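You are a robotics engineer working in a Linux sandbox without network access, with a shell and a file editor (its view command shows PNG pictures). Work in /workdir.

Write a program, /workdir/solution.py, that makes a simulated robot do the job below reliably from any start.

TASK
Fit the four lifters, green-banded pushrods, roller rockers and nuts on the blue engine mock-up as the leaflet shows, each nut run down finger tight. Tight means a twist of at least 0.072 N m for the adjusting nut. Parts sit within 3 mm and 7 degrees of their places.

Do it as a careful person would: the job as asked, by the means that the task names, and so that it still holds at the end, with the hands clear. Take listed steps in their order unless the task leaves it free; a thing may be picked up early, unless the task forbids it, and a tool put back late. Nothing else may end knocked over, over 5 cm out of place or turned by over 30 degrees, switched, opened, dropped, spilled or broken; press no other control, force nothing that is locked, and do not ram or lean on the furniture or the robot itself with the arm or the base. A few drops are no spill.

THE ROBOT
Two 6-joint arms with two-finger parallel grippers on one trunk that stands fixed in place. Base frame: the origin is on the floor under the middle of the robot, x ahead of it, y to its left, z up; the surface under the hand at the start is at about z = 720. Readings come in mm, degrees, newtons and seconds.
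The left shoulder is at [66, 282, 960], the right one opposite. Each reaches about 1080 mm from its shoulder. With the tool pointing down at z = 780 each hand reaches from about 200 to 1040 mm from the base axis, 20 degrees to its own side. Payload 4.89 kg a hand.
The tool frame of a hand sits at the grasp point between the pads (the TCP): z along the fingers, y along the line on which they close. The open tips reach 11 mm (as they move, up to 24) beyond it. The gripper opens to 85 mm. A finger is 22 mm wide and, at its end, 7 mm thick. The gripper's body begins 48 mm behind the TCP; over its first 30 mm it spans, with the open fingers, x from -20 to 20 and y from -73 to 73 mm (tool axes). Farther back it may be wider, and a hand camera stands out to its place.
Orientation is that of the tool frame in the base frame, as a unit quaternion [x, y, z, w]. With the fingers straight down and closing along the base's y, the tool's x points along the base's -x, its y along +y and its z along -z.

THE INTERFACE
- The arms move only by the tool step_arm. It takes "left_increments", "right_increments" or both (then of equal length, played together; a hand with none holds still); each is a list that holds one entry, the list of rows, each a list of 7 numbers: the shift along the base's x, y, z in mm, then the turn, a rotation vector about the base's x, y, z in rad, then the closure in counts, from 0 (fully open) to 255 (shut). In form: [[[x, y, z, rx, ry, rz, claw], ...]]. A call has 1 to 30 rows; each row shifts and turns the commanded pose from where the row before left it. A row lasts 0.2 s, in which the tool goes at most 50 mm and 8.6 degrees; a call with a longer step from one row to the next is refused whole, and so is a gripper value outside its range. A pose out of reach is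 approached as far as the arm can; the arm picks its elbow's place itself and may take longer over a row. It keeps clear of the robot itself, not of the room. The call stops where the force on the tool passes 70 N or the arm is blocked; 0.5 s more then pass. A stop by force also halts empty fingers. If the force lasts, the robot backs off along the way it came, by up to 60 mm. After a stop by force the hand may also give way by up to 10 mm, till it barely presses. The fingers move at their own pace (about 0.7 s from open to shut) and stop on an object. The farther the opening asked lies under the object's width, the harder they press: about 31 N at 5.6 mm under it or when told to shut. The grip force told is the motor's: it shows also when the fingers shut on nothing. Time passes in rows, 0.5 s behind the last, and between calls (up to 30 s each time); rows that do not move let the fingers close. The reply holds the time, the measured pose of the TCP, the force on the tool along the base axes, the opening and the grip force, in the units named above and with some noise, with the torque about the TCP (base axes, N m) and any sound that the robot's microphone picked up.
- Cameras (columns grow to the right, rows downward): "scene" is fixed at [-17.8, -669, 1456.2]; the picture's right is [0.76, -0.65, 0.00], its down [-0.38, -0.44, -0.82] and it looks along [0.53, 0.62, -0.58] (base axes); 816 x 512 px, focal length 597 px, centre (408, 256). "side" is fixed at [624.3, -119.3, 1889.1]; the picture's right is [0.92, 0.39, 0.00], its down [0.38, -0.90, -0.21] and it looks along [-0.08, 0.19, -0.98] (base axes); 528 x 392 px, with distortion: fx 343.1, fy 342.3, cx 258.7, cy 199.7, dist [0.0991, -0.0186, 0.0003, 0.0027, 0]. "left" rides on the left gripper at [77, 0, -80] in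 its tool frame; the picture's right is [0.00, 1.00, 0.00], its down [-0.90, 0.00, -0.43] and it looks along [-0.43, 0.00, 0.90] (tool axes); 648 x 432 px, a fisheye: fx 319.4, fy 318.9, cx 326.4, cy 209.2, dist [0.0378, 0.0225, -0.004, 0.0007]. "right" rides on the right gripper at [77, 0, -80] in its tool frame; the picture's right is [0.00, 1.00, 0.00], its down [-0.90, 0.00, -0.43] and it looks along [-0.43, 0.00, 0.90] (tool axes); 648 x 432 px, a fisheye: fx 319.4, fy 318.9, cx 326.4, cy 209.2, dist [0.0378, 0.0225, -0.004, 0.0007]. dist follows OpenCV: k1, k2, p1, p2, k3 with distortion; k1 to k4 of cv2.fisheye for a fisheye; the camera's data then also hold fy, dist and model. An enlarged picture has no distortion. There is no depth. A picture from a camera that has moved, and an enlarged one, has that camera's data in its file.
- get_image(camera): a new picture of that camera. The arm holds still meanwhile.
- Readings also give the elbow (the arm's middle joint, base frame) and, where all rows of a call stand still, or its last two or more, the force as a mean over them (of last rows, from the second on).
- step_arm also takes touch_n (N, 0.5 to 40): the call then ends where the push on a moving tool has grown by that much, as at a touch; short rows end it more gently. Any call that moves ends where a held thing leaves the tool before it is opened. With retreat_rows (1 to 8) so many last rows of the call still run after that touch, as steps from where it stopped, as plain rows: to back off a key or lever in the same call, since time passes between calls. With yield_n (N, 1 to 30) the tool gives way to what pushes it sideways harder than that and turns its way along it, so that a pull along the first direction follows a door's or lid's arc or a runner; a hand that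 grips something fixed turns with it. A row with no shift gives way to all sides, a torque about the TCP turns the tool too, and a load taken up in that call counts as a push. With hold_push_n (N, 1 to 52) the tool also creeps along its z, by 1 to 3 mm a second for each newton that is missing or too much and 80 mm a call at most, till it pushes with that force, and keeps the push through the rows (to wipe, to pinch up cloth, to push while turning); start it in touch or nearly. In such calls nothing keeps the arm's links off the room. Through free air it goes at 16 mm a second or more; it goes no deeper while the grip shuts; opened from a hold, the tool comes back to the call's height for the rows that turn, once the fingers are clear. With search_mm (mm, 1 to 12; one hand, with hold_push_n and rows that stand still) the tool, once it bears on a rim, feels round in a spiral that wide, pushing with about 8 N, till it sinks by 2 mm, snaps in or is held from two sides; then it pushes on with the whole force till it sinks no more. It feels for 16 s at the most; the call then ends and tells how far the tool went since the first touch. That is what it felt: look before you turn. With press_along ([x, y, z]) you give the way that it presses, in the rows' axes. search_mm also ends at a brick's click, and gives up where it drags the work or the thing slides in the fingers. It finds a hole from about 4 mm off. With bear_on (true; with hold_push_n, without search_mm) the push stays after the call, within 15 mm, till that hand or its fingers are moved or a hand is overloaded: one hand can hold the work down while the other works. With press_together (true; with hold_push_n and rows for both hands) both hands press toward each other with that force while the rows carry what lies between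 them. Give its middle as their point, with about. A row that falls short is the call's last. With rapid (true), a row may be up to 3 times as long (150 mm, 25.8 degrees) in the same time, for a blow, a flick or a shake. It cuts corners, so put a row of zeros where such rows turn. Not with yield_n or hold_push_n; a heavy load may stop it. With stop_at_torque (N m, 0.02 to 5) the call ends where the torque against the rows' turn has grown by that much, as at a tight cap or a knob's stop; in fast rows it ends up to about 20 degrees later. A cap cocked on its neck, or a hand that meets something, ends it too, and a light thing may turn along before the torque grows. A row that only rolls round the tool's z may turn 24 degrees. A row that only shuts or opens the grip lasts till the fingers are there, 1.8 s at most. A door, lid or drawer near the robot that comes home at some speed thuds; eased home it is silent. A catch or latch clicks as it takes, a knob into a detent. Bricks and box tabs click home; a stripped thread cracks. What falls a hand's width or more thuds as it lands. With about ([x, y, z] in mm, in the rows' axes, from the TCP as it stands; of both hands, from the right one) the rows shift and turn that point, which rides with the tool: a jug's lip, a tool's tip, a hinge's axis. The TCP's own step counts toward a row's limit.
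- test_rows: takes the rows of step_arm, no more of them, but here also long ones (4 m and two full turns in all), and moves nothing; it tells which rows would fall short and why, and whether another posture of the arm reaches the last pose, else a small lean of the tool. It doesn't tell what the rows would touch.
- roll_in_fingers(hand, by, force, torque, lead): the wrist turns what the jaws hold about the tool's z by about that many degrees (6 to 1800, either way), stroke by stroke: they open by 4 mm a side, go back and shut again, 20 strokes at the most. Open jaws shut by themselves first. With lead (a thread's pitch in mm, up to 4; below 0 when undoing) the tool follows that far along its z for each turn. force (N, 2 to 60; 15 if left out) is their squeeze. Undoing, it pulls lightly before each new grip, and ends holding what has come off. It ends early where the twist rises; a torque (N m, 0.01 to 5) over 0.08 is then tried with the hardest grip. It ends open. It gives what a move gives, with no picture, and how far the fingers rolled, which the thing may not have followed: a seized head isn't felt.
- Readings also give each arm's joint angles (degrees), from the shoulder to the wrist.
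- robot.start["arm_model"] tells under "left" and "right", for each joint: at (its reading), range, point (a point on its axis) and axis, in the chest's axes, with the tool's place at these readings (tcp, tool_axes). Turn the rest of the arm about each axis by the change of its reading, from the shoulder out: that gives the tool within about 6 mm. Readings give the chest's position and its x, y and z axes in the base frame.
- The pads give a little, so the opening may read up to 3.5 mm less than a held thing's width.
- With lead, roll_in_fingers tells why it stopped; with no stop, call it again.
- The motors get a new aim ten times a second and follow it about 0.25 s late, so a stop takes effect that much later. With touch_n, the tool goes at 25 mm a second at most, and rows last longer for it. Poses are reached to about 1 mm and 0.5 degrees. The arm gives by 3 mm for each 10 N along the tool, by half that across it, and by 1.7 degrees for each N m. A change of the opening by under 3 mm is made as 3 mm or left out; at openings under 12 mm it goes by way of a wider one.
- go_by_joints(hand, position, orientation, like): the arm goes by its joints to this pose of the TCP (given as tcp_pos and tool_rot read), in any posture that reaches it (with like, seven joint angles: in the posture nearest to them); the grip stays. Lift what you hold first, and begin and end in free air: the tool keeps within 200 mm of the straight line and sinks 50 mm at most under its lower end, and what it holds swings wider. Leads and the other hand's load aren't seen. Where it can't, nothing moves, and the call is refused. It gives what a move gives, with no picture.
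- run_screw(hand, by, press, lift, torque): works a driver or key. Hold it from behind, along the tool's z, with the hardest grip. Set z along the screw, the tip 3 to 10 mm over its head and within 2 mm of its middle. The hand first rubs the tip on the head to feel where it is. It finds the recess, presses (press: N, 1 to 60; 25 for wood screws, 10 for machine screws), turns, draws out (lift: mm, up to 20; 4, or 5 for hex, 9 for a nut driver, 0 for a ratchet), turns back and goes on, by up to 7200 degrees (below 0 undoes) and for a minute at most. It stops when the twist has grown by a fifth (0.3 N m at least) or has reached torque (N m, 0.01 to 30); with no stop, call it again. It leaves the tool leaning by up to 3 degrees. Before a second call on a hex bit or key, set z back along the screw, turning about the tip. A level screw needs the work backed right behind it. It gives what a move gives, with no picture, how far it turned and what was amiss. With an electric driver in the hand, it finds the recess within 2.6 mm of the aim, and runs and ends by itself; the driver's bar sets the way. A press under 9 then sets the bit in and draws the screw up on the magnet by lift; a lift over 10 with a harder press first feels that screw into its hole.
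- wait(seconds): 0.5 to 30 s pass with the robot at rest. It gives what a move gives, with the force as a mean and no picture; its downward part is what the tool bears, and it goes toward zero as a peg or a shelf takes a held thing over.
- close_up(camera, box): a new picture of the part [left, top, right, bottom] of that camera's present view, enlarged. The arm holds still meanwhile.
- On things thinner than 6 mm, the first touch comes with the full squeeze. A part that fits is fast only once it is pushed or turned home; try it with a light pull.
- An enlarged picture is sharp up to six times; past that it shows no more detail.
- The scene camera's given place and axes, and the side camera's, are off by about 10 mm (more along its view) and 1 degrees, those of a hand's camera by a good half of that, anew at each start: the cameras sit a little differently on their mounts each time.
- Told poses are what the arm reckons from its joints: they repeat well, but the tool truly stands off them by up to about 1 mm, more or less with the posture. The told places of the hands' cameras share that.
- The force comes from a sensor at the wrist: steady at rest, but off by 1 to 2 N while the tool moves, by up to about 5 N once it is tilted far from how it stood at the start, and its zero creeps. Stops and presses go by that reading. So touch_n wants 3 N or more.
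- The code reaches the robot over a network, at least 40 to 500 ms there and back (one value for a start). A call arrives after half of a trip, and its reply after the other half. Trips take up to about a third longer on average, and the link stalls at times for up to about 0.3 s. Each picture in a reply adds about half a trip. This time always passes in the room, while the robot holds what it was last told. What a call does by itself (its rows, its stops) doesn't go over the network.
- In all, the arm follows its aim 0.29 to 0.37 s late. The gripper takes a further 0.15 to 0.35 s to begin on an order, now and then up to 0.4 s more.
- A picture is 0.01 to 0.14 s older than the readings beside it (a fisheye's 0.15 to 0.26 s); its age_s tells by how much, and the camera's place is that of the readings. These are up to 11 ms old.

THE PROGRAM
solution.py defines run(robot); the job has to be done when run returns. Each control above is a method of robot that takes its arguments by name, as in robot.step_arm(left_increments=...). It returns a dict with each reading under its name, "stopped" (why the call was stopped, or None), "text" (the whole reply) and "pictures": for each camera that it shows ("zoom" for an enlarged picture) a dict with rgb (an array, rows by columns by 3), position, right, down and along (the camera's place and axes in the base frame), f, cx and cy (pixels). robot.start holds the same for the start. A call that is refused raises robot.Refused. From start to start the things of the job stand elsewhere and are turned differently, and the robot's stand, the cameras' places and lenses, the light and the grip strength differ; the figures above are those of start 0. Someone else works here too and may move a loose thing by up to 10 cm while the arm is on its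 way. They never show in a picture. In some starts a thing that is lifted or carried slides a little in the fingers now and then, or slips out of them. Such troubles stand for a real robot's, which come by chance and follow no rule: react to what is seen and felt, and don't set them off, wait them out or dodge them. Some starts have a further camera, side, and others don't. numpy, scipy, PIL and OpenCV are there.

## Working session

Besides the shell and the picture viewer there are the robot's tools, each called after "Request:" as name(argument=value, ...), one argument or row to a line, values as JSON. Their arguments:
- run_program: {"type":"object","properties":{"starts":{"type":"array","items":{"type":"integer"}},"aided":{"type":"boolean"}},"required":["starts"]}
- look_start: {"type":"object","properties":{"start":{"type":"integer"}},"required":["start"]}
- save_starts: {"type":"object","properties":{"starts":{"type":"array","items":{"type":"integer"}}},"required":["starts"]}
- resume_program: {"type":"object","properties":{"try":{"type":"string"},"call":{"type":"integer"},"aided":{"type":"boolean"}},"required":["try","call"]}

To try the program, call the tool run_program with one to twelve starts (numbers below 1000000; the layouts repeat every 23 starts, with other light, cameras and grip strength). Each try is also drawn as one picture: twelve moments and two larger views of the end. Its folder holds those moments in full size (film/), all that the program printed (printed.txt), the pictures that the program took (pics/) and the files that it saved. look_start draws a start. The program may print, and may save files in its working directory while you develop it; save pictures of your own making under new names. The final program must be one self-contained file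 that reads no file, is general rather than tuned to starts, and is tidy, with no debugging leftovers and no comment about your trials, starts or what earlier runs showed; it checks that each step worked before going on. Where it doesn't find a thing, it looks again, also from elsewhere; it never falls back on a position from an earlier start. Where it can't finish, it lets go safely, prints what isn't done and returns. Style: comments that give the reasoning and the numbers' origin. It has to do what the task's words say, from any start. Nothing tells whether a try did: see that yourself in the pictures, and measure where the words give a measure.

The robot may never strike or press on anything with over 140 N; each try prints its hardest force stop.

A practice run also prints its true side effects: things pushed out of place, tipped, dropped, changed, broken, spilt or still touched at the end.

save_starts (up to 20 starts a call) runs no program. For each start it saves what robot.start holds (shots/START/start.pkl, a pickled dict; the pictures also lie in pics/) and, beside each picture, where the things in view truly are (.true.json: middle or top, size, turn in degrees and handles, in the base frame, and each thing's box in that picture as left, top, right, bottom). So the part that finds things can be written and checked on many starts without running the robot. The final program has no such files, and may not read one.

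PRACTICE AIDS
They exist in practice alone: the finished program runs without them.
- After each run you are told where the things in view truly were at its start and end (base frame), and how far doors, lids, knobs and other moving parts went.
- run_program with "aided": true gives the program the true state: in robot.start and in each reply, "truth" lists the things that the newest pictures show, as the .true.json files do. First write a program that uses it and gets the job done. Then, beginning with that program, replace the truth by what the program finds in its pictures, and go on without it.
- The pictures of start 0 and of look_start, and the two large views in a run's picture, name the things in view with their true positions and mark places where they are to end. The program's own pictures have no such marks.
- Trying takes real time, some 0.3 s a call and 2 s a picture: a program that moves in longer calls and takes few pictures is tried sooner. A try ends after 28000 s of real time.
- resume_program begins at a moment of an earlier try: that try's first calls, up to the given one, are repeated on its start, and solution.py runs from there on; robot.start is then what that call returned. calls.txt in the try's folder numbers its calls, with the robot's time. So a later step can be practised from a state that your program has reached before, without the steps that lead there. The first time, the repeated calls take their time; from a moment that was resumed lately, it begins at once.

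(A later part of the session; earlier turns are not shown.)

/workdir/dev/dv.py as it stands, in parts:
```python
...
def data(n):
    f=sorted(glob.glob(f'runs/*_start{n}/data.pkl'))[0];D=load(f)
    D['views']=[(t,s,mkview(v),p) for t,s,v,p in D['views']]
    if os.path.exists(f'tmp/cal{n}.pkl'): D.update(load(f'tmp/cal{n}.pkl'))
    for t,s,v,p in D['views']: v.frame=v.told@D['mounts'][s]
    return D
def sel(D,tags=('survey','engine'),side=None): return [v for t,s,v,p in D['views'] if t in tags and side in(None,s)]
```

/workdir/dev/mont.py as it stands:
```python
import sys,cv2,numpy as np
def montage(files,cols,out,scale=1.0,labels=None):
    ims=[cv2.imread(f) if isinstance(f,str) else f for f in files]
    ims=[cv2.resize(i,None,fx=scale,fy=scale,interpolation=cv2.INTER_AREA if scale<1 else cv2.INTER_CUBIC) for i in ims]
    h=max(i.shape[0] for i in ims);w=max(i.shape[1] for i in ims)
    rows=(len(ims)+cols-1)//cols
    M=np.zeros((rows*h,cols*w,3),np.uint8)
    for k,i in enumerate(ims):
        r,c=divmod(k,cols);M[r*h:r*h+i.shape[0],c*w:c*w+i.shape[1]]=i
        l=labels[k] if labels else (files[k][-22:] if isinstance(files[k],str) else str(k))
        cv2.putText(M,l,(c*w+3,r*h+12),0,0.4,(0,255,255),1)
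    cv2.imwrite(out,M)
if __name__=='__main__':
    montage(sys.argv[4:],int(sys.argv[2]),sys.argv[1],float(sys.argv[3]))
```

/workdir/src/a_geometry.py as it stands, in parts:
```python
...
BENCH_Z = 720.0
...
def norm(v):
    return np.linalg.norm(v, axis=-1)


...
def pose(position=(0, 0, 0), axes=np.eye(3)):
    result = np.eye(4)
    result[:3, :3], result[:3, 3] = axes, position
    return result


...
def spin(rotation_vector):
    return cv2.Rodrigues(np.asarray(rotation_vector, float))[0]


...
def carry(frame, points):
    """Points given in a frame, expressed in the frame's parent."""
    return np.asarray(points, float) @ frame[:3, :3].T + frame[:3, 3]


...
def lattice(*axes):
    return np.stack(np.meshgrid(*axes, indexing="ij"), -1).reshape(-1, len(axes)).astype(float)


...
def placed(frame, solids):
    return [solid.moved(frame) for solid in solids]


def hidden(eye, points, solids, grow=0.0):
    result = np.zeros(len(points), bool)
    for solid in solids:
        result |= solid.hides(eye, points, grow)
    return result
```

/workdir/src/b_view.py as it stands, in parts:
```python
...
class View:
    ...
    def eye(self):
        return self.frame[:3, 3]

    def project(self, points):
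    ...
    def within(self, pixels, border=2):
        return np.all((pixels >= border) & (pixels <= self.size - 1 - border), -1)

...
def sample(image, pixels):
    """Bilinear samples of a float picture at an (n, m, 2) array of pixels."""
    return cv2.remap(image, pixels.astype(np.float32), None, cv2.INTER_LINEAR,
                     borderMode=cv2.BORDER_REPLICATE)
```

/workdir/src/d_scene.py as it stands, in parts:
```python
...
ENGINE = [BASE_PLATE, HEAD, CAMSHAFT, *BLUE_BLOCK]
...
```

Request:
run_program(
  starts=[1,2,3,4,5,6,7,8,10,12,15,17],
  aided=true,
)

```text
start 1: the program ran to its end; ended at 232 s after 119 calls; force stops 0; side effects: none; picture: runs/014_start1/film.png
truly, at the start (base frame, mm): solid lifter middle [460.0, -84.0, 745.0], turned -133.0 degrees; green-banded pushrod middle [620.0, 73.0, 809.0], turned -90.0 degrees; roller rocker middle [525.0, -453.0, 751.0], turned 164.0 degrees; solid lifter middle [736.0, -72.0, 745.0], turned -3.0 degrees; green-banded pushrod middle [619.0, -23.0, 809.0], turned -90.0 degrees; roller rocker middle [482.0, -614.0, 739.0], turned 147.0 degrees; solid lifter middle [730.0, 73.0, 745.0], turned -99.0 degrees; green-banded pushrod middle [685.0, 72.0, 809.0], turned -90.0 degrees; roller rocker middle [755.0, -203.0, 739.0], turned 134.0 degrees; solid lifter middle [755.0, 116.0, 745.0], turned -57.0 degrees; green-banded pushrod middle [685.0, 25.0, 809.0], turned -90.0 degrees; roller rocker middle [558.0, -628.0, 739.0], turned 11.0 degrees; adjusting nut middle [464.0, -187.0, 733.0], turned -120.0 degrees; adjusting nut middle [774.0, -353.0, 728.0], turned -29.0 degrees; adjusting nut middle [735.0, -374.0, 728.0], turned -35.0 degrees; adjusting nut middle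 [453.0, -227.0, 728.0], turned -2.0 degrees
truly, at the end (base frame, mm): solid lifter middle [460.0, -84.0, 745.0], turned -133.0 degrees; green-banded pushrod middle [620.0, 73.0, 809.0], turned -90.0 degrees; roller rocker middle [525.0, -453.0, 751.0], turned 164.0 degrees; solid lifter middle [736.0, -72.0, 745.0], turned -3.0 degrees; green-banded pushrod middle [619.0, -23.0, 809.0], turned -90.0 degrees; roller rocker middle [482.0, -614.0, 739.0], turned 147.0 degrees; solid lifter middle [730.0, 73.0, 745.0], turned -99.0 degrees; green-banded pushrod middle [685.0, 72.0, 809.0], turned -90.0 degrees; roller rocker middle [755.0, -203.0, 739.0], turned 134.0 degrees; solid lifter middle [755.0, 116.0, 745.0], turned -57.0 degrees; green-banded pushrod middle [685.0, 25.0, 809.0], turned -90.0 degrees; roller rocker middle [558.0, -628.0, 739.0], turned 11.0 degrees; adjusting nut middle [464.0, -187.0, 733.0], turned -120.0 degrees; adjusting nut middle [774.0, -353.0, 728.0], turned -29.0 degrees; adjusting nut middle [735.0, -374.0, 728.0], turned -35.0 degrees; adjusting nut middle [453.0, -227.0, 728.0], turned -2.0 degrees
survey 49.4 1.6143797199999999
[0.55 0.43 0.26 0.2 ] [1.09 1.14 0.86 0.4 ] 9.925915219

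start 2: the program ran to its end; ended at 233 s after 119 calls; force stops 0; side effects: none; picture: runs/014_start2/film.png
truly, at the start (base frame, mm): solid lifter middle [379.0, 148.0, 731.0], turned -94.0 degrees; green-banded pushrod middle [562.0, 324.0, 809.0], turned -90.0 degrees; roller rocker middle [416.0, -145.0, 741.0], turned 76.0 degrees; solid lifter middle [672.0, 214.0, 745.0], turned -145.0 degrees; green-banded pushrod middle [562.0, 228.0, 809.0], turned -90.0 degrees; roller rocker middle [597.0, -297.0, 751.0], turned 175.0 degrees; solid lifter middle [663.0, 272.0, 745.0], turned -156.0 degrees; green-banded pushrod middle [627.0, 324.0, 809.0], turned -90.0 degrees; roller rocker middle [701.0, 22.0, 739.0], turned 133.0 degrees; solid lifter middle [362.0, 312.0, 745.0], turned 13.0 degrees; green-banded pushrod middle [627.0, 276.0, 809.0], turned -90.0 degrees; roller rocker middle [369.0, -79.0, 739.0], turned 28.0 degrees; adjusting nut middle [702.0, -249.0, 728.0], turned -110.0 degrees; adjusting nut middle [609.0, -120.0, 736.0], turned -112.0 degrees; adjusting nut middle [618.0, -343.0, 728.0], turned -54.0 degrees; adjusting nut middle [632.0, -147.0, 728.0], turned -105.0 degrees
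truly, at the end (base frame, mm): solid lifter middle [379.0, 148.0, 731.0], turned -94.0 degrees; green-banded pushrod middle [562.0, 324.0, 809.0], turned -90.0 degrees; roller rocker middle [416.0, -145.0, 741.0], turned 76.0 degrees; solid lifter middle [672.0, 214.0, 745.0], turned -145.0 degrees; green-banded pushrod middle [562.0, 228.0, 809.0], turned -90.0 degrees; roller rocker middle [597.0, -297.0, 751.0], turned 175.0 degrees; solid lifter middle [663.0, 272.0, 745.0], turned -156.0 degrees; green-banded pushrod middle [627.0, 324.0, 809.0], turned -90.0 degrees; roller rocker middle [701.0, 22.0, 739.0], turned 133.0 degrees; solid lifter middle [362.0, 312.0, 745.0], turned 13.0 degrees; green-banded pushrod middle [627.0, 276.0, 809.0], turned -90.0 degrees; roller rocker middle [369.0, -79.0, 739.0], turned 28.0 degrees; adjusting nut middle [702.0, -249.0, 728.0], turned -110.0 degrees; adjusting nut middle [609.0, -120.0, 736.0], turned -112.0 degrees; adjusting nut middle [618.0, -343.0, 728.0], turned -54.0 degrees; adjusting nut middle [632.0, -147.0, 728.0], turned -105.0 degrees
survey 52.5 1.60894308
[0.27 0.32 0.22 0.21] [0.81 1.08 0.9  0.42] 9.726007898

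start 3: the program ran to its end; ended at 233 s after 120 calls; force stops 0; side effects: none; picture: runs/014_start3/film.png
truly, at the start (base frame, mm): solid lifter middle [724.0, 256.0, 745.0], turned -28.0 degrees; green-banded pushrod middle [612.0, 374.0, 809.0], turned -90.0 degrees; roller rocker middle [731.0, -68.0, 739.0], turned -30.0 degrees; solid lifter middle [424.0, 390.0, 745.0], turned 90.0 degrees; green-banded pushrod middle [612.0, 278.0, 809.0], turned -90.0 degrees; roller rocker middle [495.0, -346.0, 738.0], turned -70.0 degrees; solid lifter middle [462.0, 233.0, 745.0], turned 102.0 degrees; green-banded pushrod middle [677.0, 374.0, 809.0], turned -90.0 degrees; roller rocker middle [748.0, 27.0, 739.0], turned 34.0 degrees; solid lifter middle [543.0, 408.0, 745.0], turned -138.0 degrees; green-banded pushrod middle [677.0, 327.0, 809.0], turned -90.0 degrees; roller rocker middle [783.0, -132.0, 739.0], turned -158.0 degrees; adjusting nut middle [597.0, -97.0, 732.0], turned 112.0 degrees; adjusting nut middle [413.0, -128.0, 728.0], turned 76.0 degrees; adjusting nut middle [640.0, -110.0, 740.0], turned -61.0 degrees; adjusting nut middle [486.0, -117.0, 740.0], turned -105.0 degrees
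truly, at the end (base frame, mm): solid lifter middle [724.0, 256.0, 745.0], turned -28.0 degrees; green-banded pushrod middle [612.0, 374.0, 809.0], turned -90.0 degrees; roller rocker middle [731.0, -68.0, 739.0], turned -30.0 degrees; solid lifter middle [424.0, 390.0, 745.0], turned 90.0 degrees; green-banded pushrod middle [612.0, 278.0, 809.0], turned -90.0 degrees; roller rocker middle [495.0, -346.0, 738.0], turned -70.0 degrees; solid lifter middle [462.0, 233.0, 745.0], turned 102.0 degrees; green-banded pushrod middle [677.0, 374.0, 809.0], turned -90.0 degrees; roller rocker middle [748.0, 27.0, 739.0], turned 34.0 degrees; solid lifter middle [543.0, 408.0, 745.0], turned -138.0 degrees; green-banded pushrod middle [677.0, 327.0, 809.0], turned -90.0 degrees; roller rocker middle [783.0, -132.0, 739.0], turned -158.0 degrees; adjusting nut middle [597.0, -97.0, 732.0], turned 112.0 degrees; adjusting nut middle [413.0, -128.0, 728.0], turned 76.0 degrees; adjusting nut middle [640.0, -110.0, 740.0], turned -61.0 degrees; adjusting nut middle [486.0, -117.0, 740.0], turned -105.0 degrees
survey 50.3 1.643110759
[0.24 0.26 0.4  0.23] [0.81 0.75 1.25 0.43] 10.653040466

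start 4: the program ran to its end; ended at 200 s after 117 calls; force stops 0; side effects: none; picture: runs/014_start4/film.png
truly, at the start (base frame, mm): solid lifter middle [516.0, 367.0, 745.0], turned -29.0 degrees; green-banded pushrod middle [596.0, 309.0, 809.0], turned -95.0 degrees; roller rocker middle [561.0, -366.0, 739.0], turned 167.0 degrees; solid lifter middle [716.0, 296.0, 745.0], turned -127.0 degrees; green-banded pushrod middle [588.0, 213.0, 809.0], turned -95.0 degrees; roller rocker middle [584.0, -250.0, 751.0], turned 173.0 degrees; solid lifter middle [370.0, 290.0, 745.0], turned -40.0 degrees; green-banded pushrod middle [661.0, 304.0, 809.0], turned -95.0 degrees; roller rocker middle [395.0, -115.0, 739.0], turned -73.0 degrees; solid lifter middle [377.0, 348.0, 745.0], turned -22.0 degrees; green-banded pushrod middle [657.0, 256.0, 809.0], turned -95.0 degrees; roller rocker middle [726.0, -289.0, 733.0], turned 41.0 degrees; adjusting nut middle [415.0, -49.0, 733.0], turned -96.0 degrees; adjusting nut middle [369.0, -225.0, 728.0], turned -124.0 degrees; adjusting nut middle [525.0, -299.0, 740.0], turned -143.0 degrees; adjusting nut middle [643.0, -352.0, 728.0], turned 87.0 degrees
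truly, at the end (base frame, mm): solid lifter middle [516.0, 367.0, 745.0], turned -29.0 degrees; green-banded pushrod middle [596.0, 309.0, 809.0], turned -95.0 degrees; roller rocker middle [561.0, -366.0, 739.0], turned 167.0 degrees; solid lifter middle [716.0, 296.0, 745.0], turned -127.0 degrees; green-banded pushrod middle [588.0, 213.0, 809.0], turned -95.0 degrees; roller rocker middle [584.0, -250.0, 751.0], turned 173.0 degrees; solid lifter middle [370.0, 290.0, 745.0], turned -40.0 degrees; green-banded pushrod middle [661.0, 304.0, 809.0], turned -95.0 degrees; roller rocker middle [395.0, -115.0, 739.0], turned -73.0 degrees; solid lifter middle [377.0, 348.0, 745.0], turned -22.0 degrees; green-banded pushrod middle [657.0, 256.0, 809.0], turned -95.0 degrees; roller rocker middle [726.0, -289.0, 733.0], turned 41.0 degrees; adjusting nut middle [415.0, -49.0, 733.0], turned -96.0 degrees; adjusting nut middle [369.0, -225.0, 728.0], turned -124.0 degrees; adjusting nut middle [525.0, -299.0, 740.0], turned -143.0 degrees; adjusting nut middle [643.0, -352.0, 728.0], turned 87.0 degrees
survey 47.5 1.659548269
[0.4  0.35 0.44 0.2 ] [1.   0.91 1.04 0.37] 10.223179925

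start 5: the program ran to its end; ended at 226 s after 119 calls; force stops 0; side effects: none; picture: runs/014_start5/film.png
truly, at the start (base frame, mm): solid lifter middle [447.0, -171.0, 745.0], turned -108.0 degrees; green-banded pushrod middle [608.0, 183.0, 809.0], turned -91.0 degrees; roller rocker middle [743.0, -314.0, 739.0], turned 46.0 degrees; solid lifter middle [575.0, 36.0, 745.0], turned -150.0 degrees; green-banded pushrod middle [606.0, 86.0, 809.0], turned -91.0 degrees; roller rocker middle [519.0, -355.0, 751.0], turned -81.0 degrees; solid lifter middle [726.0, 139.0, 745.0], turned 109.0 degrees; green-banded pushrod middle [673.0, 181.0, 809.0], turned -91.0 degrees; roller rocker middle [528.0, -293.0, 740.0], turned -16.0 degrees; solid lifter middle [458.0, 8.0, 745.0], turned -71.0 degrees; green-banded pushrod middle [672.0, 133.0, 809.0], turned -91.0 degrees; roller rocker middle [516.0, -517.0, 733.0], turned -180.0 degrees; adjusting nut middle [449.0, -239.0, 728.0], turned 52.0 degrees; adjusting nut middle [729.0, -205.0, 728.0], turned 171.0 degrees; adjusting nut middle [756.0, -386.0, 728.0], turned 157.0 degrees; adjusting nut middle [419.0, -465.0, 728.0], turned -146.0 degrees
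truly, at the end (base frame, mm): solid lifter middle [447.0, -171.0, 745.0], turned -108.0 degrees; green-banded pushrod middle [608.0, 183.0, 809.0], turned -91.0 degrees; roller rocker middle [743.0, -314.0, 739.0], turned 46.0 degrees; solid lifter middle [575.0, 36.0, 745.0], turned -150.0 degrees; green-banded pushrod middle [606.0, 86.0, 809.0], turned -91.0 degrees; roller rocker middle [519.0, -355.0, 751.0], turned -81.0 degrees; solid lifter middle [726.0, 139.0, 745.0], turned 109.0 degrees; green-banded pushrod middle [673.0, 181.0, 809.0], turned -91.0 degrees; roller rocker middle [528.0, -293.0, 740.0], turned -16.0 degrees; solid lifter middle [458.0, 8.0, 745.0], turned -71.0 degrees; green-banded pushrod middle [672.0, 133.0, 809.0], turned -91.0 degrees; roller rocker middle [516.0, -517.0, 733.0], turned -180.0 degrees; adjusting nut middle [449.0, -239.0, 728.0], turned 52.0 degrees; adjusting nut middle [729.0, -205.0, 728.0], turned 171.0 degrees; adjusting nut middle [756.0, -386.0, 728.0], turned 157.0 degrees; adjusting nut middle [419.0, -465.0, 728.0], turned -146.0 degrees
survey 48.0 1.6468078199999998
[0.43 0.42 0.35 0.22] [1.17 1.32 0.91 0.44] 12.208498515

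start 6: the program ran to its end; ended at 230 s after 117 calls; force stops 0; side effects: none; picture: runs/014_start6/film.png
truly, at the start (base frame, mm): solid lifter middle [769.0, 2.0, 745.0], turned 142.0 degrees; green-banded pushrod middle [612.0, 74.0, 809.0], turned -90.0 degrees; roller rocker middle [415.0, -356.0, 739.0], turned 74.0 degrees; solid lifter middle [729.0, -93.0, 745.0], turned 80.0 degrees; green-banded pushrod middle [612.0, -22.0, 809.0], turned -90.0 degrees; roller rocker middle [541.0, -482.0, 751.0], turned -6.0 degrees; solid lifter middle [598.0, -72.0, 745.0], turned -44.0 degrees; green-banded pushrod middle [677.0, 74.0, 809.0], turned -90.0 degrees; roller rocker middle [493.0, -390.0, 739.0], turned 141.0 degrees; solid lifter middle [424.0, 74.0, 745.0], turned -149.0 degrees; green-banded pushrod middle [677.0, 26.0, 809.0], turned -90.0 degrees; roller rocker middle [732.0, -593.0, 739.0], turned -173.0 degrees; adjusting nut middle [561.0, -583.0, 728.0], turned -37.0 degrees; adjusting nut middle [706.0, -379.0, 728.0], turned -22.0 degrees; adjusting nut middle [489.0, -597.0, 728.0], turned -35.0 degrees; adjusting nut middle [734.0, -492.0, 728.0], turned 109.0 degrees
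truly, at the end (base frame, mm): solid lifter middle [769.0, 2.0, 745.0], turned 142.0 degrees; green-banded pushrod middle [612.0, 74.0, 809.0], turned -90.0 degrees; roller rocker middle [415.0, -356.0, 739.0], turned 74.0 degrees; solid lifter middle [729.0, -93.0, 745.0], turned 80.0 degrees; green-banded pushrod middle [612.0, -22.0, 809.0], turned -90.0 degrees; roller rocker middle [541.0, -482.0, 751.0], turned -6.0 degrees; solid lifter middle [598.0, -72.0, 745.0], turned -44.0 degrees; green-banded pushrod middle [677.0, 74.0, 809.0], turned -90.0 degrees; roller rocker middle [493.0, -390.0, 739.0], turned 141.0 degrees; solid lifter middle [424.0, 74.0, 745.0], turned -149.0 degrees; green-banded pushrod middle [677.0, 26.0, 809.0], turned -90.0 degrees; roller rocker middle [732.0, -593.0, 739.0], turned -173.0 degrees; adjusting nut middle [561.0, -583.0, 728.0], turned -37.0 degrees; adjusting nut middle [706.0, -379.0, 728.0], turned -22.0 degrees; adjusting nut middle [489.0, -597.0, 728.0], turned -35.0 degrees; adjusting nut middle [734.0, -492.0, 728.0], turned 109.0 degrees
survey 53.5 1.6005038000000003
[0.2  0.29 0.39 0.22] [0.58 0.91 1.18 0.41] 9.876095446

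start 7: the program ran to its end; ended at 281 s after 122 calls; force stops 0; side effects: none; picture: runs/014_start7/film.png
truly, at the start (base frame, mm): solid lifter middle [846.0, 71.0, 745.0], turned -174.0 degrees; green-banded pushrod middle [704.0, 156.0, 809.0], turned -98.0 degrees; roller rocker middle [733.0, -290.0, 738.0], turned -161.0 degrees; solid lifter middle [709.0, 24.0, 751.0], turned 116.0 degrees; green-banded pushrod middle [691.0, 61.0, 809.0], turned -98.0 degrees; roller rocker middle [836.0, -200.0, 739.0], turned -61.0 degrees; solid lifter middle [674.0, 198.0, 745.0], turned -73.0 degrees; green-banded pushrod middle [768.0, 147.0, 809.0], turned -98.0 degrees; roller rocker middle [833.0, -455.0, 739.0], turned -67.0 degrees; solid lifter middle [561.0, -141.0, 745.0], turned -52.0 degrees; green-banded pushrod middle [761.0, 100.0, 809.0], turned -98.0 degrees; roller rocker middle [830.0, -143.0, 739.0], turned 26.0 degrees; adjusting nut middle [705.0, -503.0, 728.0], turned 53.0 degrees; adjusting nut middle [553.0, -239.0, 728.0], turned -6.0 degrees; adjusting nut middle [604.0, -472.0, 728.0], turned 92.0 degrees; adjusting nut middle [682.0, -387.0, 740.0], turned -150.0 degrees
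truly, at the end (base frame, mm): solid lifter middle [846.0, 71.0, 745.0], turned -174.0 degrees; green-banded pushrod middle [712.0, 177.0, 808.0], turned -89.0 degrees; roller rocker middle [733.0, -290.0, 738.0], turned -161.0 degrees; solid lifter middle [716.0, 37.0, 744.0], turned 133.0 degrees; green-banded pushrod middle [712.0, 84.0, 809.0], turned -96.0 degrees; roller rocker middle [836.0, -200.0, 739.0], turned -61.0 degrees; solid lifter middle [674.0, 210.0, 745.0], turned -75.0 degrees; green-banded pushrod middle [777.0, 178.0, 808.0], turned -89.0 degrees; roller rocker middle [833.0, -455.0, 739.0], turned -67.0 degrees; solid lifter middle [561.0, -141.0, 745.0], turned -52.0 degrees; green-banded pushrod middle [777.0, 132.0, 809.0], turned -90.0 degrees; roller rocker middle [830.0, -143.0, 739.0], turned 26.0 degrees; adjusting nut middle [705.0, -503.0, 728.0], turned 53.0 degrees; adjusting nut middle [553.0, -239.0, 728.0], turned -6.0 degrees; adjusting nut middle [604.0, -472.0, 728.0], turned 92.0 degrees; adjusting nut middle [682.0, -387.0, 740.0], turned -150.0 degrees
survey 61.0 1.7093900899999999
[0.33 0.29 0.32 0.23] [0.76 0.88 1.04 0.44] 10.483430426

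start 8: the program ran to its end; ended at 196 s after 116 calls; force stops 0; side effects: none; picture: runs/014_start8/film.png
truly, at the start (base frame, mm): solid lifter middle [775.0, 198.0, 745.0], turned 93.0 degrees; green-banded pushrod middle [684.0, 252.0, 809.0], turned -100.0 degrees; roller rocker middle [511.0, -448.0, 733.0], turned 2.0 degrees; solid lifter middle [490.0, 246.0, 745.0], turned 139.0 degrees; green-banded pushrod middle [667.0, 157.0, 809.0], turned -100.0 degrees; roller rocker middle [570.0, -409.0, 733.0], turned 140.0 degrees; solid lifter middle [504.0, 55.0, 745.0], turned 102.0 degrees; green-banded pushrod middle [748.0, 240.0, 809.0], turned -100.0 degrees; roller rocker middle [625.0, -456.0, 739.0], turned 12.0 degrees; solid lifter middle [813.0, 272.0, 745.0], turned 71.0 degrees; green-banded pushrod middle [739.0, 193.0, 809.0], turned -100.0 degrees; roller rocker middle [579.0, -203.0, 739.0], turned -24.0 degrees; adjusting nut middle [462.0, -27.0, 728.0], turned -169.0 degrees; adjusting nut middle [503.0, -112.0, 728.0], turned -89.0 degrees; adjusting nut middle [801.0, -344.0, 728.0], turned -35.0 degrees; adjusting nut middle [499.0, -77.0, 728.0], turned 18.0 degrees
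truly, at the end (base frame, mm): solid lifter middle [775.0, 198.0, 745.0], turned 93.0 degrees; green-banded pushrod middle [684.0, 252.0, 809.0], turned -100.0 degrees; roller rocker middle [511.0, -448.0, 733.0], turned 2.0 degrees; solid lifter middle [490.0, 246.0, 745.0], turned 139.0 degrees; green-banded pushrod middle [667.0, 157.0, 809.0], turned -100.0 degrees; roller rocker middle [570.0, -409.0, 733.0], turned 140.0 degrees; solid lifter middle [504.0, 55.0, 745.0], turned 102.0 degrees; green-banded pushrod middle [748.0, 240.0, 809.0], turned -100.0 degrees; roller rocker middle [625.0, -456.0, 739.0], turned 12.0 degrees; solid lifter middle [813.0, 272.0, 745.0], turned 71.0 degrees; green-banded pushrod middle [739.0, 193.0, 809.0], turned -100.0 degrees; roller rocker middle [579.0, -203.0, 739.0], turned -24.0 degrees; adjusting nut middle [462.0, -27.0, 728.0], turned -169.0 degrees; adjusting nut middle [503.0, -112.0, 728.0], turned -89.0 degrees; adjusting nut middle [801.0, -344.0, 728.0], turned -35.0 degrees; adjusting nut middle [499.0, -77.0, 728.0], turned 18.0 degrees
survey 44.8 1.66925939
[0.34 0.21 0.57 0.22] [1.32 0.63 1.52 0.49] 9.435219379000001

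start 10: the program ran to its end; ended at 235 s after 121 calls; force stops 0; side effects: none; picture: runs/014_start10/film.png
truly, at the start (base frame, mm): solid lifter middle [581.0, -76.0, 737.0], turned -35.0 degrees; green-banded pushrod middle [612.0, 74.0, 809.0], turned -90.0 degrees; roller rocker middle [757.0, -405.0, 739.0], turned 3.0 degrees; solid lifter middle [720.0, 59.0, 745.0], turned 22.0 degrees; green-banded pushrod middle [612.0, -22.0, 809.0], turned -90.0 degrees; roller rocker middle [633.0, -461.0, 755.0], turned -115.0 degrees; solid lifter middle [463.0, -77.0, 745.0], turned -19.0 degrees; green-banded pushrod middle [677.0, 74.0, 809.0], turned -90.0 degrees; roller rocker middle [737.0, -351.0, 733.0], turned 22.0 degrees; solid lifter middle [742.0, 14.0, 745.0], turned -101.0 degrees; green-banded pushrod middle [677.0, 26.0, 809.0], turned -90.0 degrees; roller rocker middle [451.0, -574.0, 739.0], turned -173.0 degrees; adjusting nut middle [417.0, -234.0, 728.0], turned -110.0 degrees; adjusting nut middle [652.0, -613.0, 728.0], turned 41.0 degrees; adjusting nut middle [759.0, -462.0, 728.0], turned 11.0 degrees; adjusting nut middle [703.0, -590.0, 728.0], turned 9.0 degrees
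truly, at the end (base frame, mm): solid lifter middle [581.0, -76.0, 737.0], turned -35.0 degrees; green-banded pushrod middle [612.0, 74.0, 809.0], turned -90.0 degrees; roller rocker middle [757.0, -405.0, 739.0], turned 3.0 degrees; solid lifter middle [720.0, 59.0, 745.0], turned 22.0 degrees; green-banded pushrod middle [612.0, -22.0, 809.0], turned -90.0 degrees; roller rocker middle [633.0, -461.0, 755.0], turned -115.0 degrees; solid lifter middle [463.0, -77.0, 745.0], turned -19.0 degrees; green-banded pushrod middle [677.0, 74.0, 809.0], turned -90.0 degrees; roller rocker middle [737.0, -351.0, 733.0], turned 22.0 degrees; solid lifter middle [742.0, 14.0, 745.0], turned -101.0 degrees; green-banded pushrod middle [677.0, 26.0, 809.0], turned -90.0 degrees; roller rocker middle [451.0, -574.0, 739.0], turned -173.0 degrees; adjusting nut middle [417.0, -234.0, 728.0], turned -110.0 degrees; adjusting nut middle [652.0, -613.0, 728.0], turned 41.0 degrees; adjusting nut middle [759.0, -462.0, 728.0], turned 11.0 degrees; adjusting nut middle [703.0, -590.0, 728.0], turned 9.0 degrees
survey 47.8 1.69987674
[0.45 0.36 0.33 0.2 ] [1.64 0.93 0.96 0.36] 11.369189898

start 12: the program ran to its end; ended at 269 s after 119 calls; force stops 0; side effects: none; picture: runs/014_start12/film.png
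truly, at the start (base frame, mm): solid lifter middle [417.0, 121.0, 745.0], turned 109.0 degrees; green-banded pushrod middle [652.0, 247.0, 809.0], turned -87.0 degrees; roller rocker middle [752.0, -310.0, 739.0], turned -114.0 degrees; solid lifter middle [732.0, 115.0, 745.0], turned 113.0 degrees; green-banded pushrod middle [656.0, 151.0, 809.0], turned -87.0 degrees; roller rocker middle [445.0, -74.0, 739.0], turned -79.0 degrees; solid lifter middle [748.0, 50.0, 745.0], turned 38.0 degrees; green-banded pushrod middle [717.0, 250.0, 809.0], turned -87.0 degrees; roller rocker middle [508.0, -412.0, 739.0], turned 105.0 degrees; solid lifter middle [463.0, -26.0, 745.0], turned -78.0 degrees; green-banded pushrod middle [719.0, 202.0, 809.0], turned -87.0 degrees; roller rocker middle [431.0, -291.0, 740.0], turned 22.0 degrees; adjusting nut middle [538.0, -201.0, 736.0], turned 154.0 degrees; adjusting nut middle [647.0, -410.0, 728.0], turned -72.0 degrees; adjusting nut middle [760.0, -219.0, 728.0], turned -119.0 degrees; red-banded pushrod middle [655.0, 199.0, 813.0], turned -87.0 degrees
truly, at the end (base frame, mm): solid lifter middle [417.0, 121.0, 745.0], turned 109.0 degrees; green-banded pushrod middle [652.0, 247.0, 809.0], turned -87.0 degrees; roller rocker middle [752.0, -310.0, 739.0], turned -114.0 degrees; solid lifter middle [732.0, 115.0, 745.0], turned 113.0 degrees; green-banded pushrod middle [656.0, 151.0, 809.0], turned -87.0 degrees; roller rocker middle [445.0, -74.0, 739.0], turned -79.0 degrees; solid lifter middle [748.0, 50.0, 745.0], turned 38.0 degrees; green-banded pushrod middle [717.0, 250.0, 809.0], turned -87.0 degrees; roller rocker middle [508.0, -412.0, 739.0], turned 105.0 degrees; solid lifter middle [463.0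, -26.0, 745.0], turned -78.0 degrees; green-banded pushrod middle [719.0, 202.0, 809.0], turned -87.0 degrees; roller rocker middle [431.0, -291.0, 740.0], turned 22.0 degrees; adjusting nut middle [538.0, -201.0, 736.0], turned 154.0 degrees; adjusting nut middle [647.0, -410.0, 728.0], turned -72.0 degrees; adjusting nut middle [760.0, -219.0, 728.0], turned -119.0 degrees; pushrod stand middle [615.0, 197.0, 735.0], turned -87.0 degrees
survey 56.8 1.669262769
[0.56 0.65 0.41 0.25] [1.42 1.71 1.12 0.44] 11.287793827

start 15: the program ran to its end; ended at 216 s after 118 calls; force stops 0; side effects: none; picture: runs/014_start15/film.png
truly, at the start (base frame, mm): solid lifter middle [681.0, 160.0, 745.0], turned -67.0 degrees; green-banded pushrod middle [662.0, 124.0, 809.0], turned -90.0 degrees; roller rocker middle [461.0, -460.0, 733.0], turned 23.0 degrees; solid lifter middle [640.0, 168.0, 745.0], turned -4.0 degrees; green-banded pushrod middle [662.0, 28.0, 809.0], turned -90.0 degrees; roller rocker middle [758.0, -396.0, 755.0], turned 14.0 degrees; solid lifter middle [543.0, 164.0, 745.0], turned 44.0 degrees; green-banded pushrod middle [727.0, 124.0, 809.0], turned -90.0 degrees; roller rocker middle [582.0, -557.0, 733.0], turned -2.0 degrees; solid lifter middle [778.0, 25.0, 745.0], turned 30.0 degrees; green-banded pushrod middle [727.0, 76.0, 809.0], turned -90.0 degrees; roller rocker middle [823.0, -521.0, 733.0], turned -86.0 degrees; adjusting nut middle [482.0, -410.0, 728.0], turned -148.0 degrees; adjusting nut middle [465.0, -149.0, 728.0], turned 58.0 degrees; adjusting nut middle [689.0, -332.0, 733.0], turned 51.0 degrees; adjusting nut middle [625.0, -359.0, 734.0], turned 121.0 degrees
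truly, at the end (base frame, mm): solid lifter middle [681.0, 160.0, 745.0], turned -67.0 degrees; green-banded pushrod middle [662.0, 124.0, 809.0], turned -90.0 degrees; roller rocker middle [461.0, -460.0, 733.0], turned 23.0 degrees; solid lifter middle [640.0, 168.0, 745.0], turned -4.0 degrees; green-banded pushrod middle [662.0, 28.0, 809.0], turned -90.0 degrees; roller rocker middle [758.0, -396.0, 755.0], turned 14.0 degrees; solid lifter middle [543.0, 164.0, 745.0], turned 44.0 degrees; green-banded pushrod middle [727.0, 124.0, 809.0], turned -90.0 degrees; roller rocker middle [582.0, -557.0, 733.0], turned -2.0 degrees; solid lifter middle [778.0, 25.0, 745.0], turned 30.0 degrees; green-banded pushrod middle [727.0, 76.0, 809.0], turned -90.0 degrees; roller rocker middle [823.0, -521.0, 733.0], turned -86.0 degrees; adjusting nut middle [482.0, -410.0, 728.0], turned -148.0 degrees; adjusting nut middle [465.0, -149.0, 728.0], turned 58.0 degrees; adjusting nut middle [689.0, -332.0, 733.0], turned 51.0 degrees; adjusting nut middle [625.0, -359.0, 734.0], turned 121.0 degrees
survey 52.8 1.63208223
[0.33 0.35 0.36 0.24] [1.   1.04 1.03 0.4 ] 10.373481897000001

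start 17: the program ran to its end; ended at 215 s after 119 calls; force stops 0; side effects: none; picture: runs/014_start17/film.png
truly, at the start (base frame, mm): solid lifter middle [458.0, -14.0, 745.0], turned -178.0 degrees; green-banded pushrod middle [560.0, 113.0, 809.0], turned -94.0 degrees; roller rocker middle [614.0, -564.0, 739.0], turned -66.0 degrees; solid lifter middle [704.0, 23.0, 745.0], turned 58.0 degrees; green-banded pushrod middle [554.0, 17.0, 809.0], turned -94.0 degrees; roller rocker middle [368.0, -337.0, 739.0], turned 75.0 degrees; solid lifter middle [388.0, -134.0, 745.0], turned 85.0 degrees; green-banded pushrod middle [625.0, 108.0, 809.0], turned -94.0 degrees; roller rocker middle [699.0, -360.0, 739.0], turned -16.0 degrees; solid lifter middle [716.0, 154.0, 745.0], turned -98.0 degrees; green-banded pushrod middle [622.0, 61.0, 809.0], turned -94.0 degrees; roller rocker middle [719.0, -197.0, 739.0], turned -128.0 degrees; adjusting nut middle [386.0, -461.0, 735.0], turned -39.0 degrees; adjusting nut middle [676.0, -462.0, 728.0], turned -143.0 degrees; adjusting nut middle [553.0, -457.0, 740.0], turned -179.0 degrees; adjusting nut middle [716.0, -302.0, 728.0], turned -137.0 degrees
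truly, at the end (base frame, mm): solid lifter middle [458.0, -14.0, 745.0], turned -178.0 degrees; green-banded pushrod middle [560.0, 113.0, 809.0], turned -94.0 degrees; roller rocker middle [614.0, -564.0, 739.0], turned -66.0 degrees; solid lifter middle [704.0, 23.0, 745.0], turned 58.0 degrees; green-banded pushrod middle [554.0, 17.0, 809.0], turned -94.0 degrees; roller rocker middle [368.0, -337.0, 739.0], turned 75.0 degrees; solid lifter middle [388.0, -134.0, 745.0], turned 85.0 degrees; green-banded pushrod middle [625.0, 108.0, 809.0], turned -94.0 degrees; roller rocker middle [699.0, -360.0, 739.0], turned -16.0 degrees; solid lifter middle [716.0, 154.0, 745.0], turned -98.0 degrees; green-banded pushrod middle [622.0, 61.0, 809.0], turned -94.0 degrees; roller rocker middle [719.0, -197.0, 739.0], turned -128.0 degrees; adjusting nut middle [386.0, -461.0, 735.0], turned -39.0 degrees; adjusting nut middle [676.0, -462.0, 728.0], turned -143.0 degrees; adjusting nut middle [553.0, -457.0, 740.0], turned -179.0 degrees; adjusting nut middle [716.0, -302.0, 728.0], turned -137.0 degrees
survey 44.1 1.6324414189999998
[0.37 0.49 0.32 0.24] [1.08 1.38 0.99 0.45] 10.602088895
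```

```bash
cd /workdir; cat > src/g_calib.py <<'E'


def bench_texture(view, engine, xs, ys):
    """The wood grain as seen from straight above, and where the picture shows the bench."""
    points = carry(engine, lattice(xs, ys, [0])).reshape(len(xs), len(ys), 3)
    grey = np.log(sample(cv2.GaussianBlur(view.rgb.sum(2, np.float32), (0, 0), 1), view.project(points)) + 20)
    coarse = points[::8, ::8].reshape(-1, 3)
    shown = view.within(view.project(coarse), 12)
    shown &= ~hidden(view.eye, coarse, placed(engine, ENGINE[:5]) + view.fingers, 5)
    shown = np.kron(shown.reshape(points[::8, ::8].shape[:2]), np.ones((8, 8), bool))
    # Clipping keeps strong edges, which belong to things above the bench, from ruling a match.
    return np.clip(grey - cv2.GaussianBlur(grey, (0, 0), 3), -0.04, 0.04), shown


def calibrate(views, engine):
    """How a hand camera truly sits: all its pictures must lay the wood grain in the same place.

    Gives the correction of the told camera pose, and how many patches of grain agree with it.
    """
    xs, ys, size = np.arange(-200, 280), np.arange(-480, 480), 32
    told = np.array([view.told for view in views])
    fit = np.zeros(7)  # the camera's shift and turn, and the bench's height

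    def mount(x):
        return pose(x[:3], spin(np.radians(x[3:6])))

    def misses(x):
        frames = (told @ mount(x))[pairs]
        rays = np.einsum("nkij,nkj->nki", frames[..., :3, :3], sights)
        hits = frames[..., :2, 3] + rays[..., :2] * (BENCH_Z + x[6] - frames[..., 2:3, 3]) / rays[..., 2:]
        return hits[:, 0] - hits[:, 1]

    for reach, scales in ((28, (6, 2)), (5, (1, 0.4)), (3, (0.4,))):
        textures = [bench_texture(view, engine, xs, ys) for view in views]
        pairs, sights = [], []
        for u, v in itertools.product(range(30, len(xs) - 62, 16), range(30, len(ys) - 62, 16)):
            seeing = [i for i, (_, shown) in enumerate(textures) if shown[u:u + size, v:v + size].all()]
            for i, j in itertools.combinations(seeing, 2):
                if norm(views[i].eye - views[j].eye) < 30:
                    continue
                field = textures[j][0][u - reach:u + size + reach, v - reach:v + size + reach]
                match = cv2.matchTemplate(field, textures[i][0][u:u + size, v:v + size], cv2.TM_CCOEFF_NORMED)
                a, b = np.unravel_index(match.argmax(), match.shape)
                if match[a, b] > 0.7 and 0 < min(a, b) and max(a, b) < 2 * reach:
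                    here = np.array([xs[u] + size / 2, ys[v] + size / 2, 0])
                    there = here + (a - reach + summit(*match[a - 1:a + 2, b]),
                                    b - reach + summit(*match[a, b - 1:b + 2]), 0)
                    pairs.append((i, j))
                    sights.append([views[k].sights(views[k].project(carry(engine, point)))
                                   for k, point in ((i, here), (j, there))])
        if len(pairs) < 30:
            return np.eye(4), 0
        pairs, sights = np.array(pairs), np.array(sights)
        for scale in scales:
            fit = least_squares(lambda x: misses(x).ravel(), fit, loss="cauchy", f_scale=scale).x
        for view in views:
            view.frame = view.told @ mount(fit)
    DBG.append((fit,len(pairs),np.median(norm(misses(fit)))))
    return mount(fit), np.sum(norm(misses(fit)) < 1)
E
cat >> src/b_view.py <<'E'


def summit(before, at, after):
    """Where the parabola through three evenly spaced values peaks, counted from the middle one."""
    return np.clip((after - before) / np.maximum(2 * (2 * at - before - after), 1e-9), -1, 1)
E
echo "DBG=[];NS=[1,2,3,4,5,6,7,8,9,10,12,13,15,17,18,20]" >> dev/dv.py
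cat > tmp/t.py <<'E'
exec(open('dev/dv.py').read())
for n in NS:
    D=data(n);M={}
    for s in('left','right'):
        V=sel(D,side=s)
        for v in V:v.frame=v.told
        t=time.time();M[s],k=calibrate(V,D['E']);m=D['mounts'][s]
        print(n,s,len(V),k,*DBG[-1][:2],round(DBG[-1][2],2),'sift',m[:3,3],np.degrees(Rotation.from_matrix(m[:3,:3]).as_rotvec()),round(time.time()-t,1),flush=True)
    pickle.dump(dict(mounts=M),open(f'tmp/cal{n}.pkl','wb'))
E
python tmp/t.py
```

```text
1 left 10 502 [ 0.31 -0.14 15.42 -0.13 -0.5  -0.39 -0.34] 518 0.26 sift [ 1.03  2.9  -7.18] [-0.17 -0.66  0.01] 2.9
1 right 10 579 [ 1.49  5.82 -4.63  0.73  0.81 -0.25  1.18] 627 0.29 sift [ 0.73  4.53 -4.  ] [ 0.59  0.88 -0.19] 3.0
2 left 10 513 [-0.39  2.81 -2.45  0.3   0.65 -0.05  1.48] 544 0.42 sift [ 0.58  1.3  -1.94] [ 0.11  0.53 -0.08] 2.9
2 right 10 522 [ 0.69 -1.82  1.33 -0.29 -0.34 -0.52  0.19] 544 0.21 sift [ 0.11 -2.44  1.13] [-0.37 -0.3  -0.5 ] 2.8
3 left 10 462 [-2.86  5.84 -1.27 -0.42  0.    0.32  0.  ] 514 0.28 sift [-3.56  6.05 -1.38] [-0.4   0.05  0.38] 2.9
3 right 10 528 [ 0.07 -2.62 -3.62  0.39 -0.3   0.09 -0.08] 552 0.22 sift [ 0.25 -3.33 -2.28] [ 0.34 -0.34  0.12] 3.1
4 left 10 513 [-1.45  3.31 -9.09  0.    0.31  0.06  0.36] 608 0.3 sift [-1.18  2.5  -8.22] [-0.07  0.28  0.04] 3.0
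4 right 10 380 [-0.75  0.65 -7.2   0.16  0.02  0.27  0.48] 421 0.37 sift [-1.42 -0.44 -7.74] [0.02 0.06 0.32] 2.7
5 left 10 447 [-3.32  1.89 -0.23  0.02 -0.14  0.12 -0.18] 469 0.28 sift [-2.88  1.61 -0.06] [ 0.   -0.21  0.07] 2.7
5 right 10 457 [-6.67  3.77 -2.44  0.43 -0.17  0.6   0.23] 508 0.25 sift [-6.52  4.43 -2.39] [ 0.55 -0.2   0.62] 3.0
6 left 10 633 [-0.5   4.9   9.96 -0.02  0.35 -0.22  0.22] 637 0.2 sift [-1.29  4.95 10.27] [ 0.02  0.42 -0.22] 2.9
6 right 10 362 [-2.34  6.29 10.63  0.6   0.21  0.2  -1.15] 462 0.41 sift [-2.28  6.02 11.19] [0.62 0.2  0.24] 2.7
7 left 10 632 [  4.1    3.36 -10.43   0.31  -0.09  -0.14   0.15] 661 0.29 sift [ 3.78  3.57 -9.01] [ 0.39 -0.08 -0.15] 3.0
7 right 10 527 [-0.89  0.46 -1.09 -0.05  0.34  0.68 -1.24] 606 0.39 sift [-1.29  0.72 -1.44] [-0.    0.37  0.67] 2.8
8 left 10 483 [-2.38  5.57 13.82  0.12  0.33 -0.49  0.44] 494 0.25 sift [ -4.81 -68.12 445.73] [-1.67  2.27 -5.32] 2.6
8 right 10 528 [ 0.49 -0.25 -7.68 -0.25 -0.08 -0.34  0.64] 551 0.3 sift [-0.06 -0.74 -7.36] [-0.28 -0.05 -0.29] 3.0
9 left 10 589 [-0.78  7.56  1.18  0.81 -0.25  0.43  0.12] 622 0.26 sift [-1.47  7.68  1.51] [ 0.86 -0.2   0.41] 3.0
9 right 10 488 [-4.46 -1.29 -2.04 -0.   -0.34 -0.13  2.64] 581 0.29 sift [-5.18 -1.23 -1.74] [ 0.02 -0.27 -0.09] 2.9
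10 left 10 516 [-6.35 -0.52 -3.45 -0.27 -0.11  1.02  1.64] 545 0.43 sift [-6.55 -0.51 -2.63] [-0.21 -0.1   1.  ] 2.7
10 right 10 448 [-3.62 10.33  3.13  0.24  0.05 -0.14  0.09] 468 0.24 sift [-7.52  6.01  3.57] [-0.29  0.49  0.18] 2.7
12 left 10 0 [-3.62 10.33  3.13  0.24  0.05 -0.14  0.09] 468 0.24 sift [-0.28  1.03  6.86] [ 0.12 -0.04 -0.32] 1.3
12 right 10 371 [-3.44 -0.51  5.1   0.07 -0.6  -0.53  0.98] 433 0.37 sift [  4.2  -71.32 457.95] [ -2.22 -19.03 -53.4 ] 2.8
13 left 10 489 [-0.28  1.03 10.56  0.12  0.67  0.04 -0.4 ] 526 0.23 sift [-0.47  1.05 11.08] [0.13 0.69 0.01] 2.7
13 right 10 555 [ 4.27  3.59 -4.58 -0.4   0.13 -0.37  1.35] 580 0.19 sift [ 3.67  3.06 -4.14] [-0.44  0.19 -0.33] 2.8
15 left 10 480 [-2.05 -0.61 -7.4   0.15  0.57  0.13  0.05] 507 0.21 sift [-2.33 -0.56 -7.64] [0.17 0.58 0.13] 2.9
15 right 10 428 [-2.59  5.98  4.02  0.2  -0.09  0.48  0.58] 472 0.31 sift [-2.4   6.67  5.7 ] [ 0.33 -0.13  0.48] 3.1
17 left 10 575 [-5.96  3.19 -3.54 -0.11 -0.1  -0.01 -0.39] 604 0.16 sift [-6.04  2.47 -4.28] [-0.2  -0.11 -0.03] 2.8
17 right 10 358 [ 3.63  0.96 -0.53 -0.08  0.39 -0.27  0.02] 406 0.42 sift [3.9  0.61 0.28] [-0.11  0.34 -0.25] 2.5
18 left 10 649 [-4.71  3.53 -9.54 -0.36 -0.05 -0.44  0.68] 724 0.31 sift [ -4.3   -0.13 -11.88] [-0.88 -0.08 -0.47] 2.8
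18 right 10 344 [  6.54   2.37 -12.63  -0.2    0.21  -0.17  -0.25] 380 0.38 sift [  4.36   2.84 -12.09] [-0.11  0.44 -0.06] 2.8
20 left 10 0 [  6.54   2.37 -12.63  -0.2    0.21  -0.17  -0.25] 380 0.38 sift [-2.29 -2.13 -2.34] [-0.5  -0.02  0.12] 1.3
20 right 10 491 [ 3.   -1.48  3.01 -0.15  0.35 -0.73 -0.73] 527 0.32 sift [ 2.75 -1.73  2.58] [-0.18  0.37 -0.69] 2.8
```

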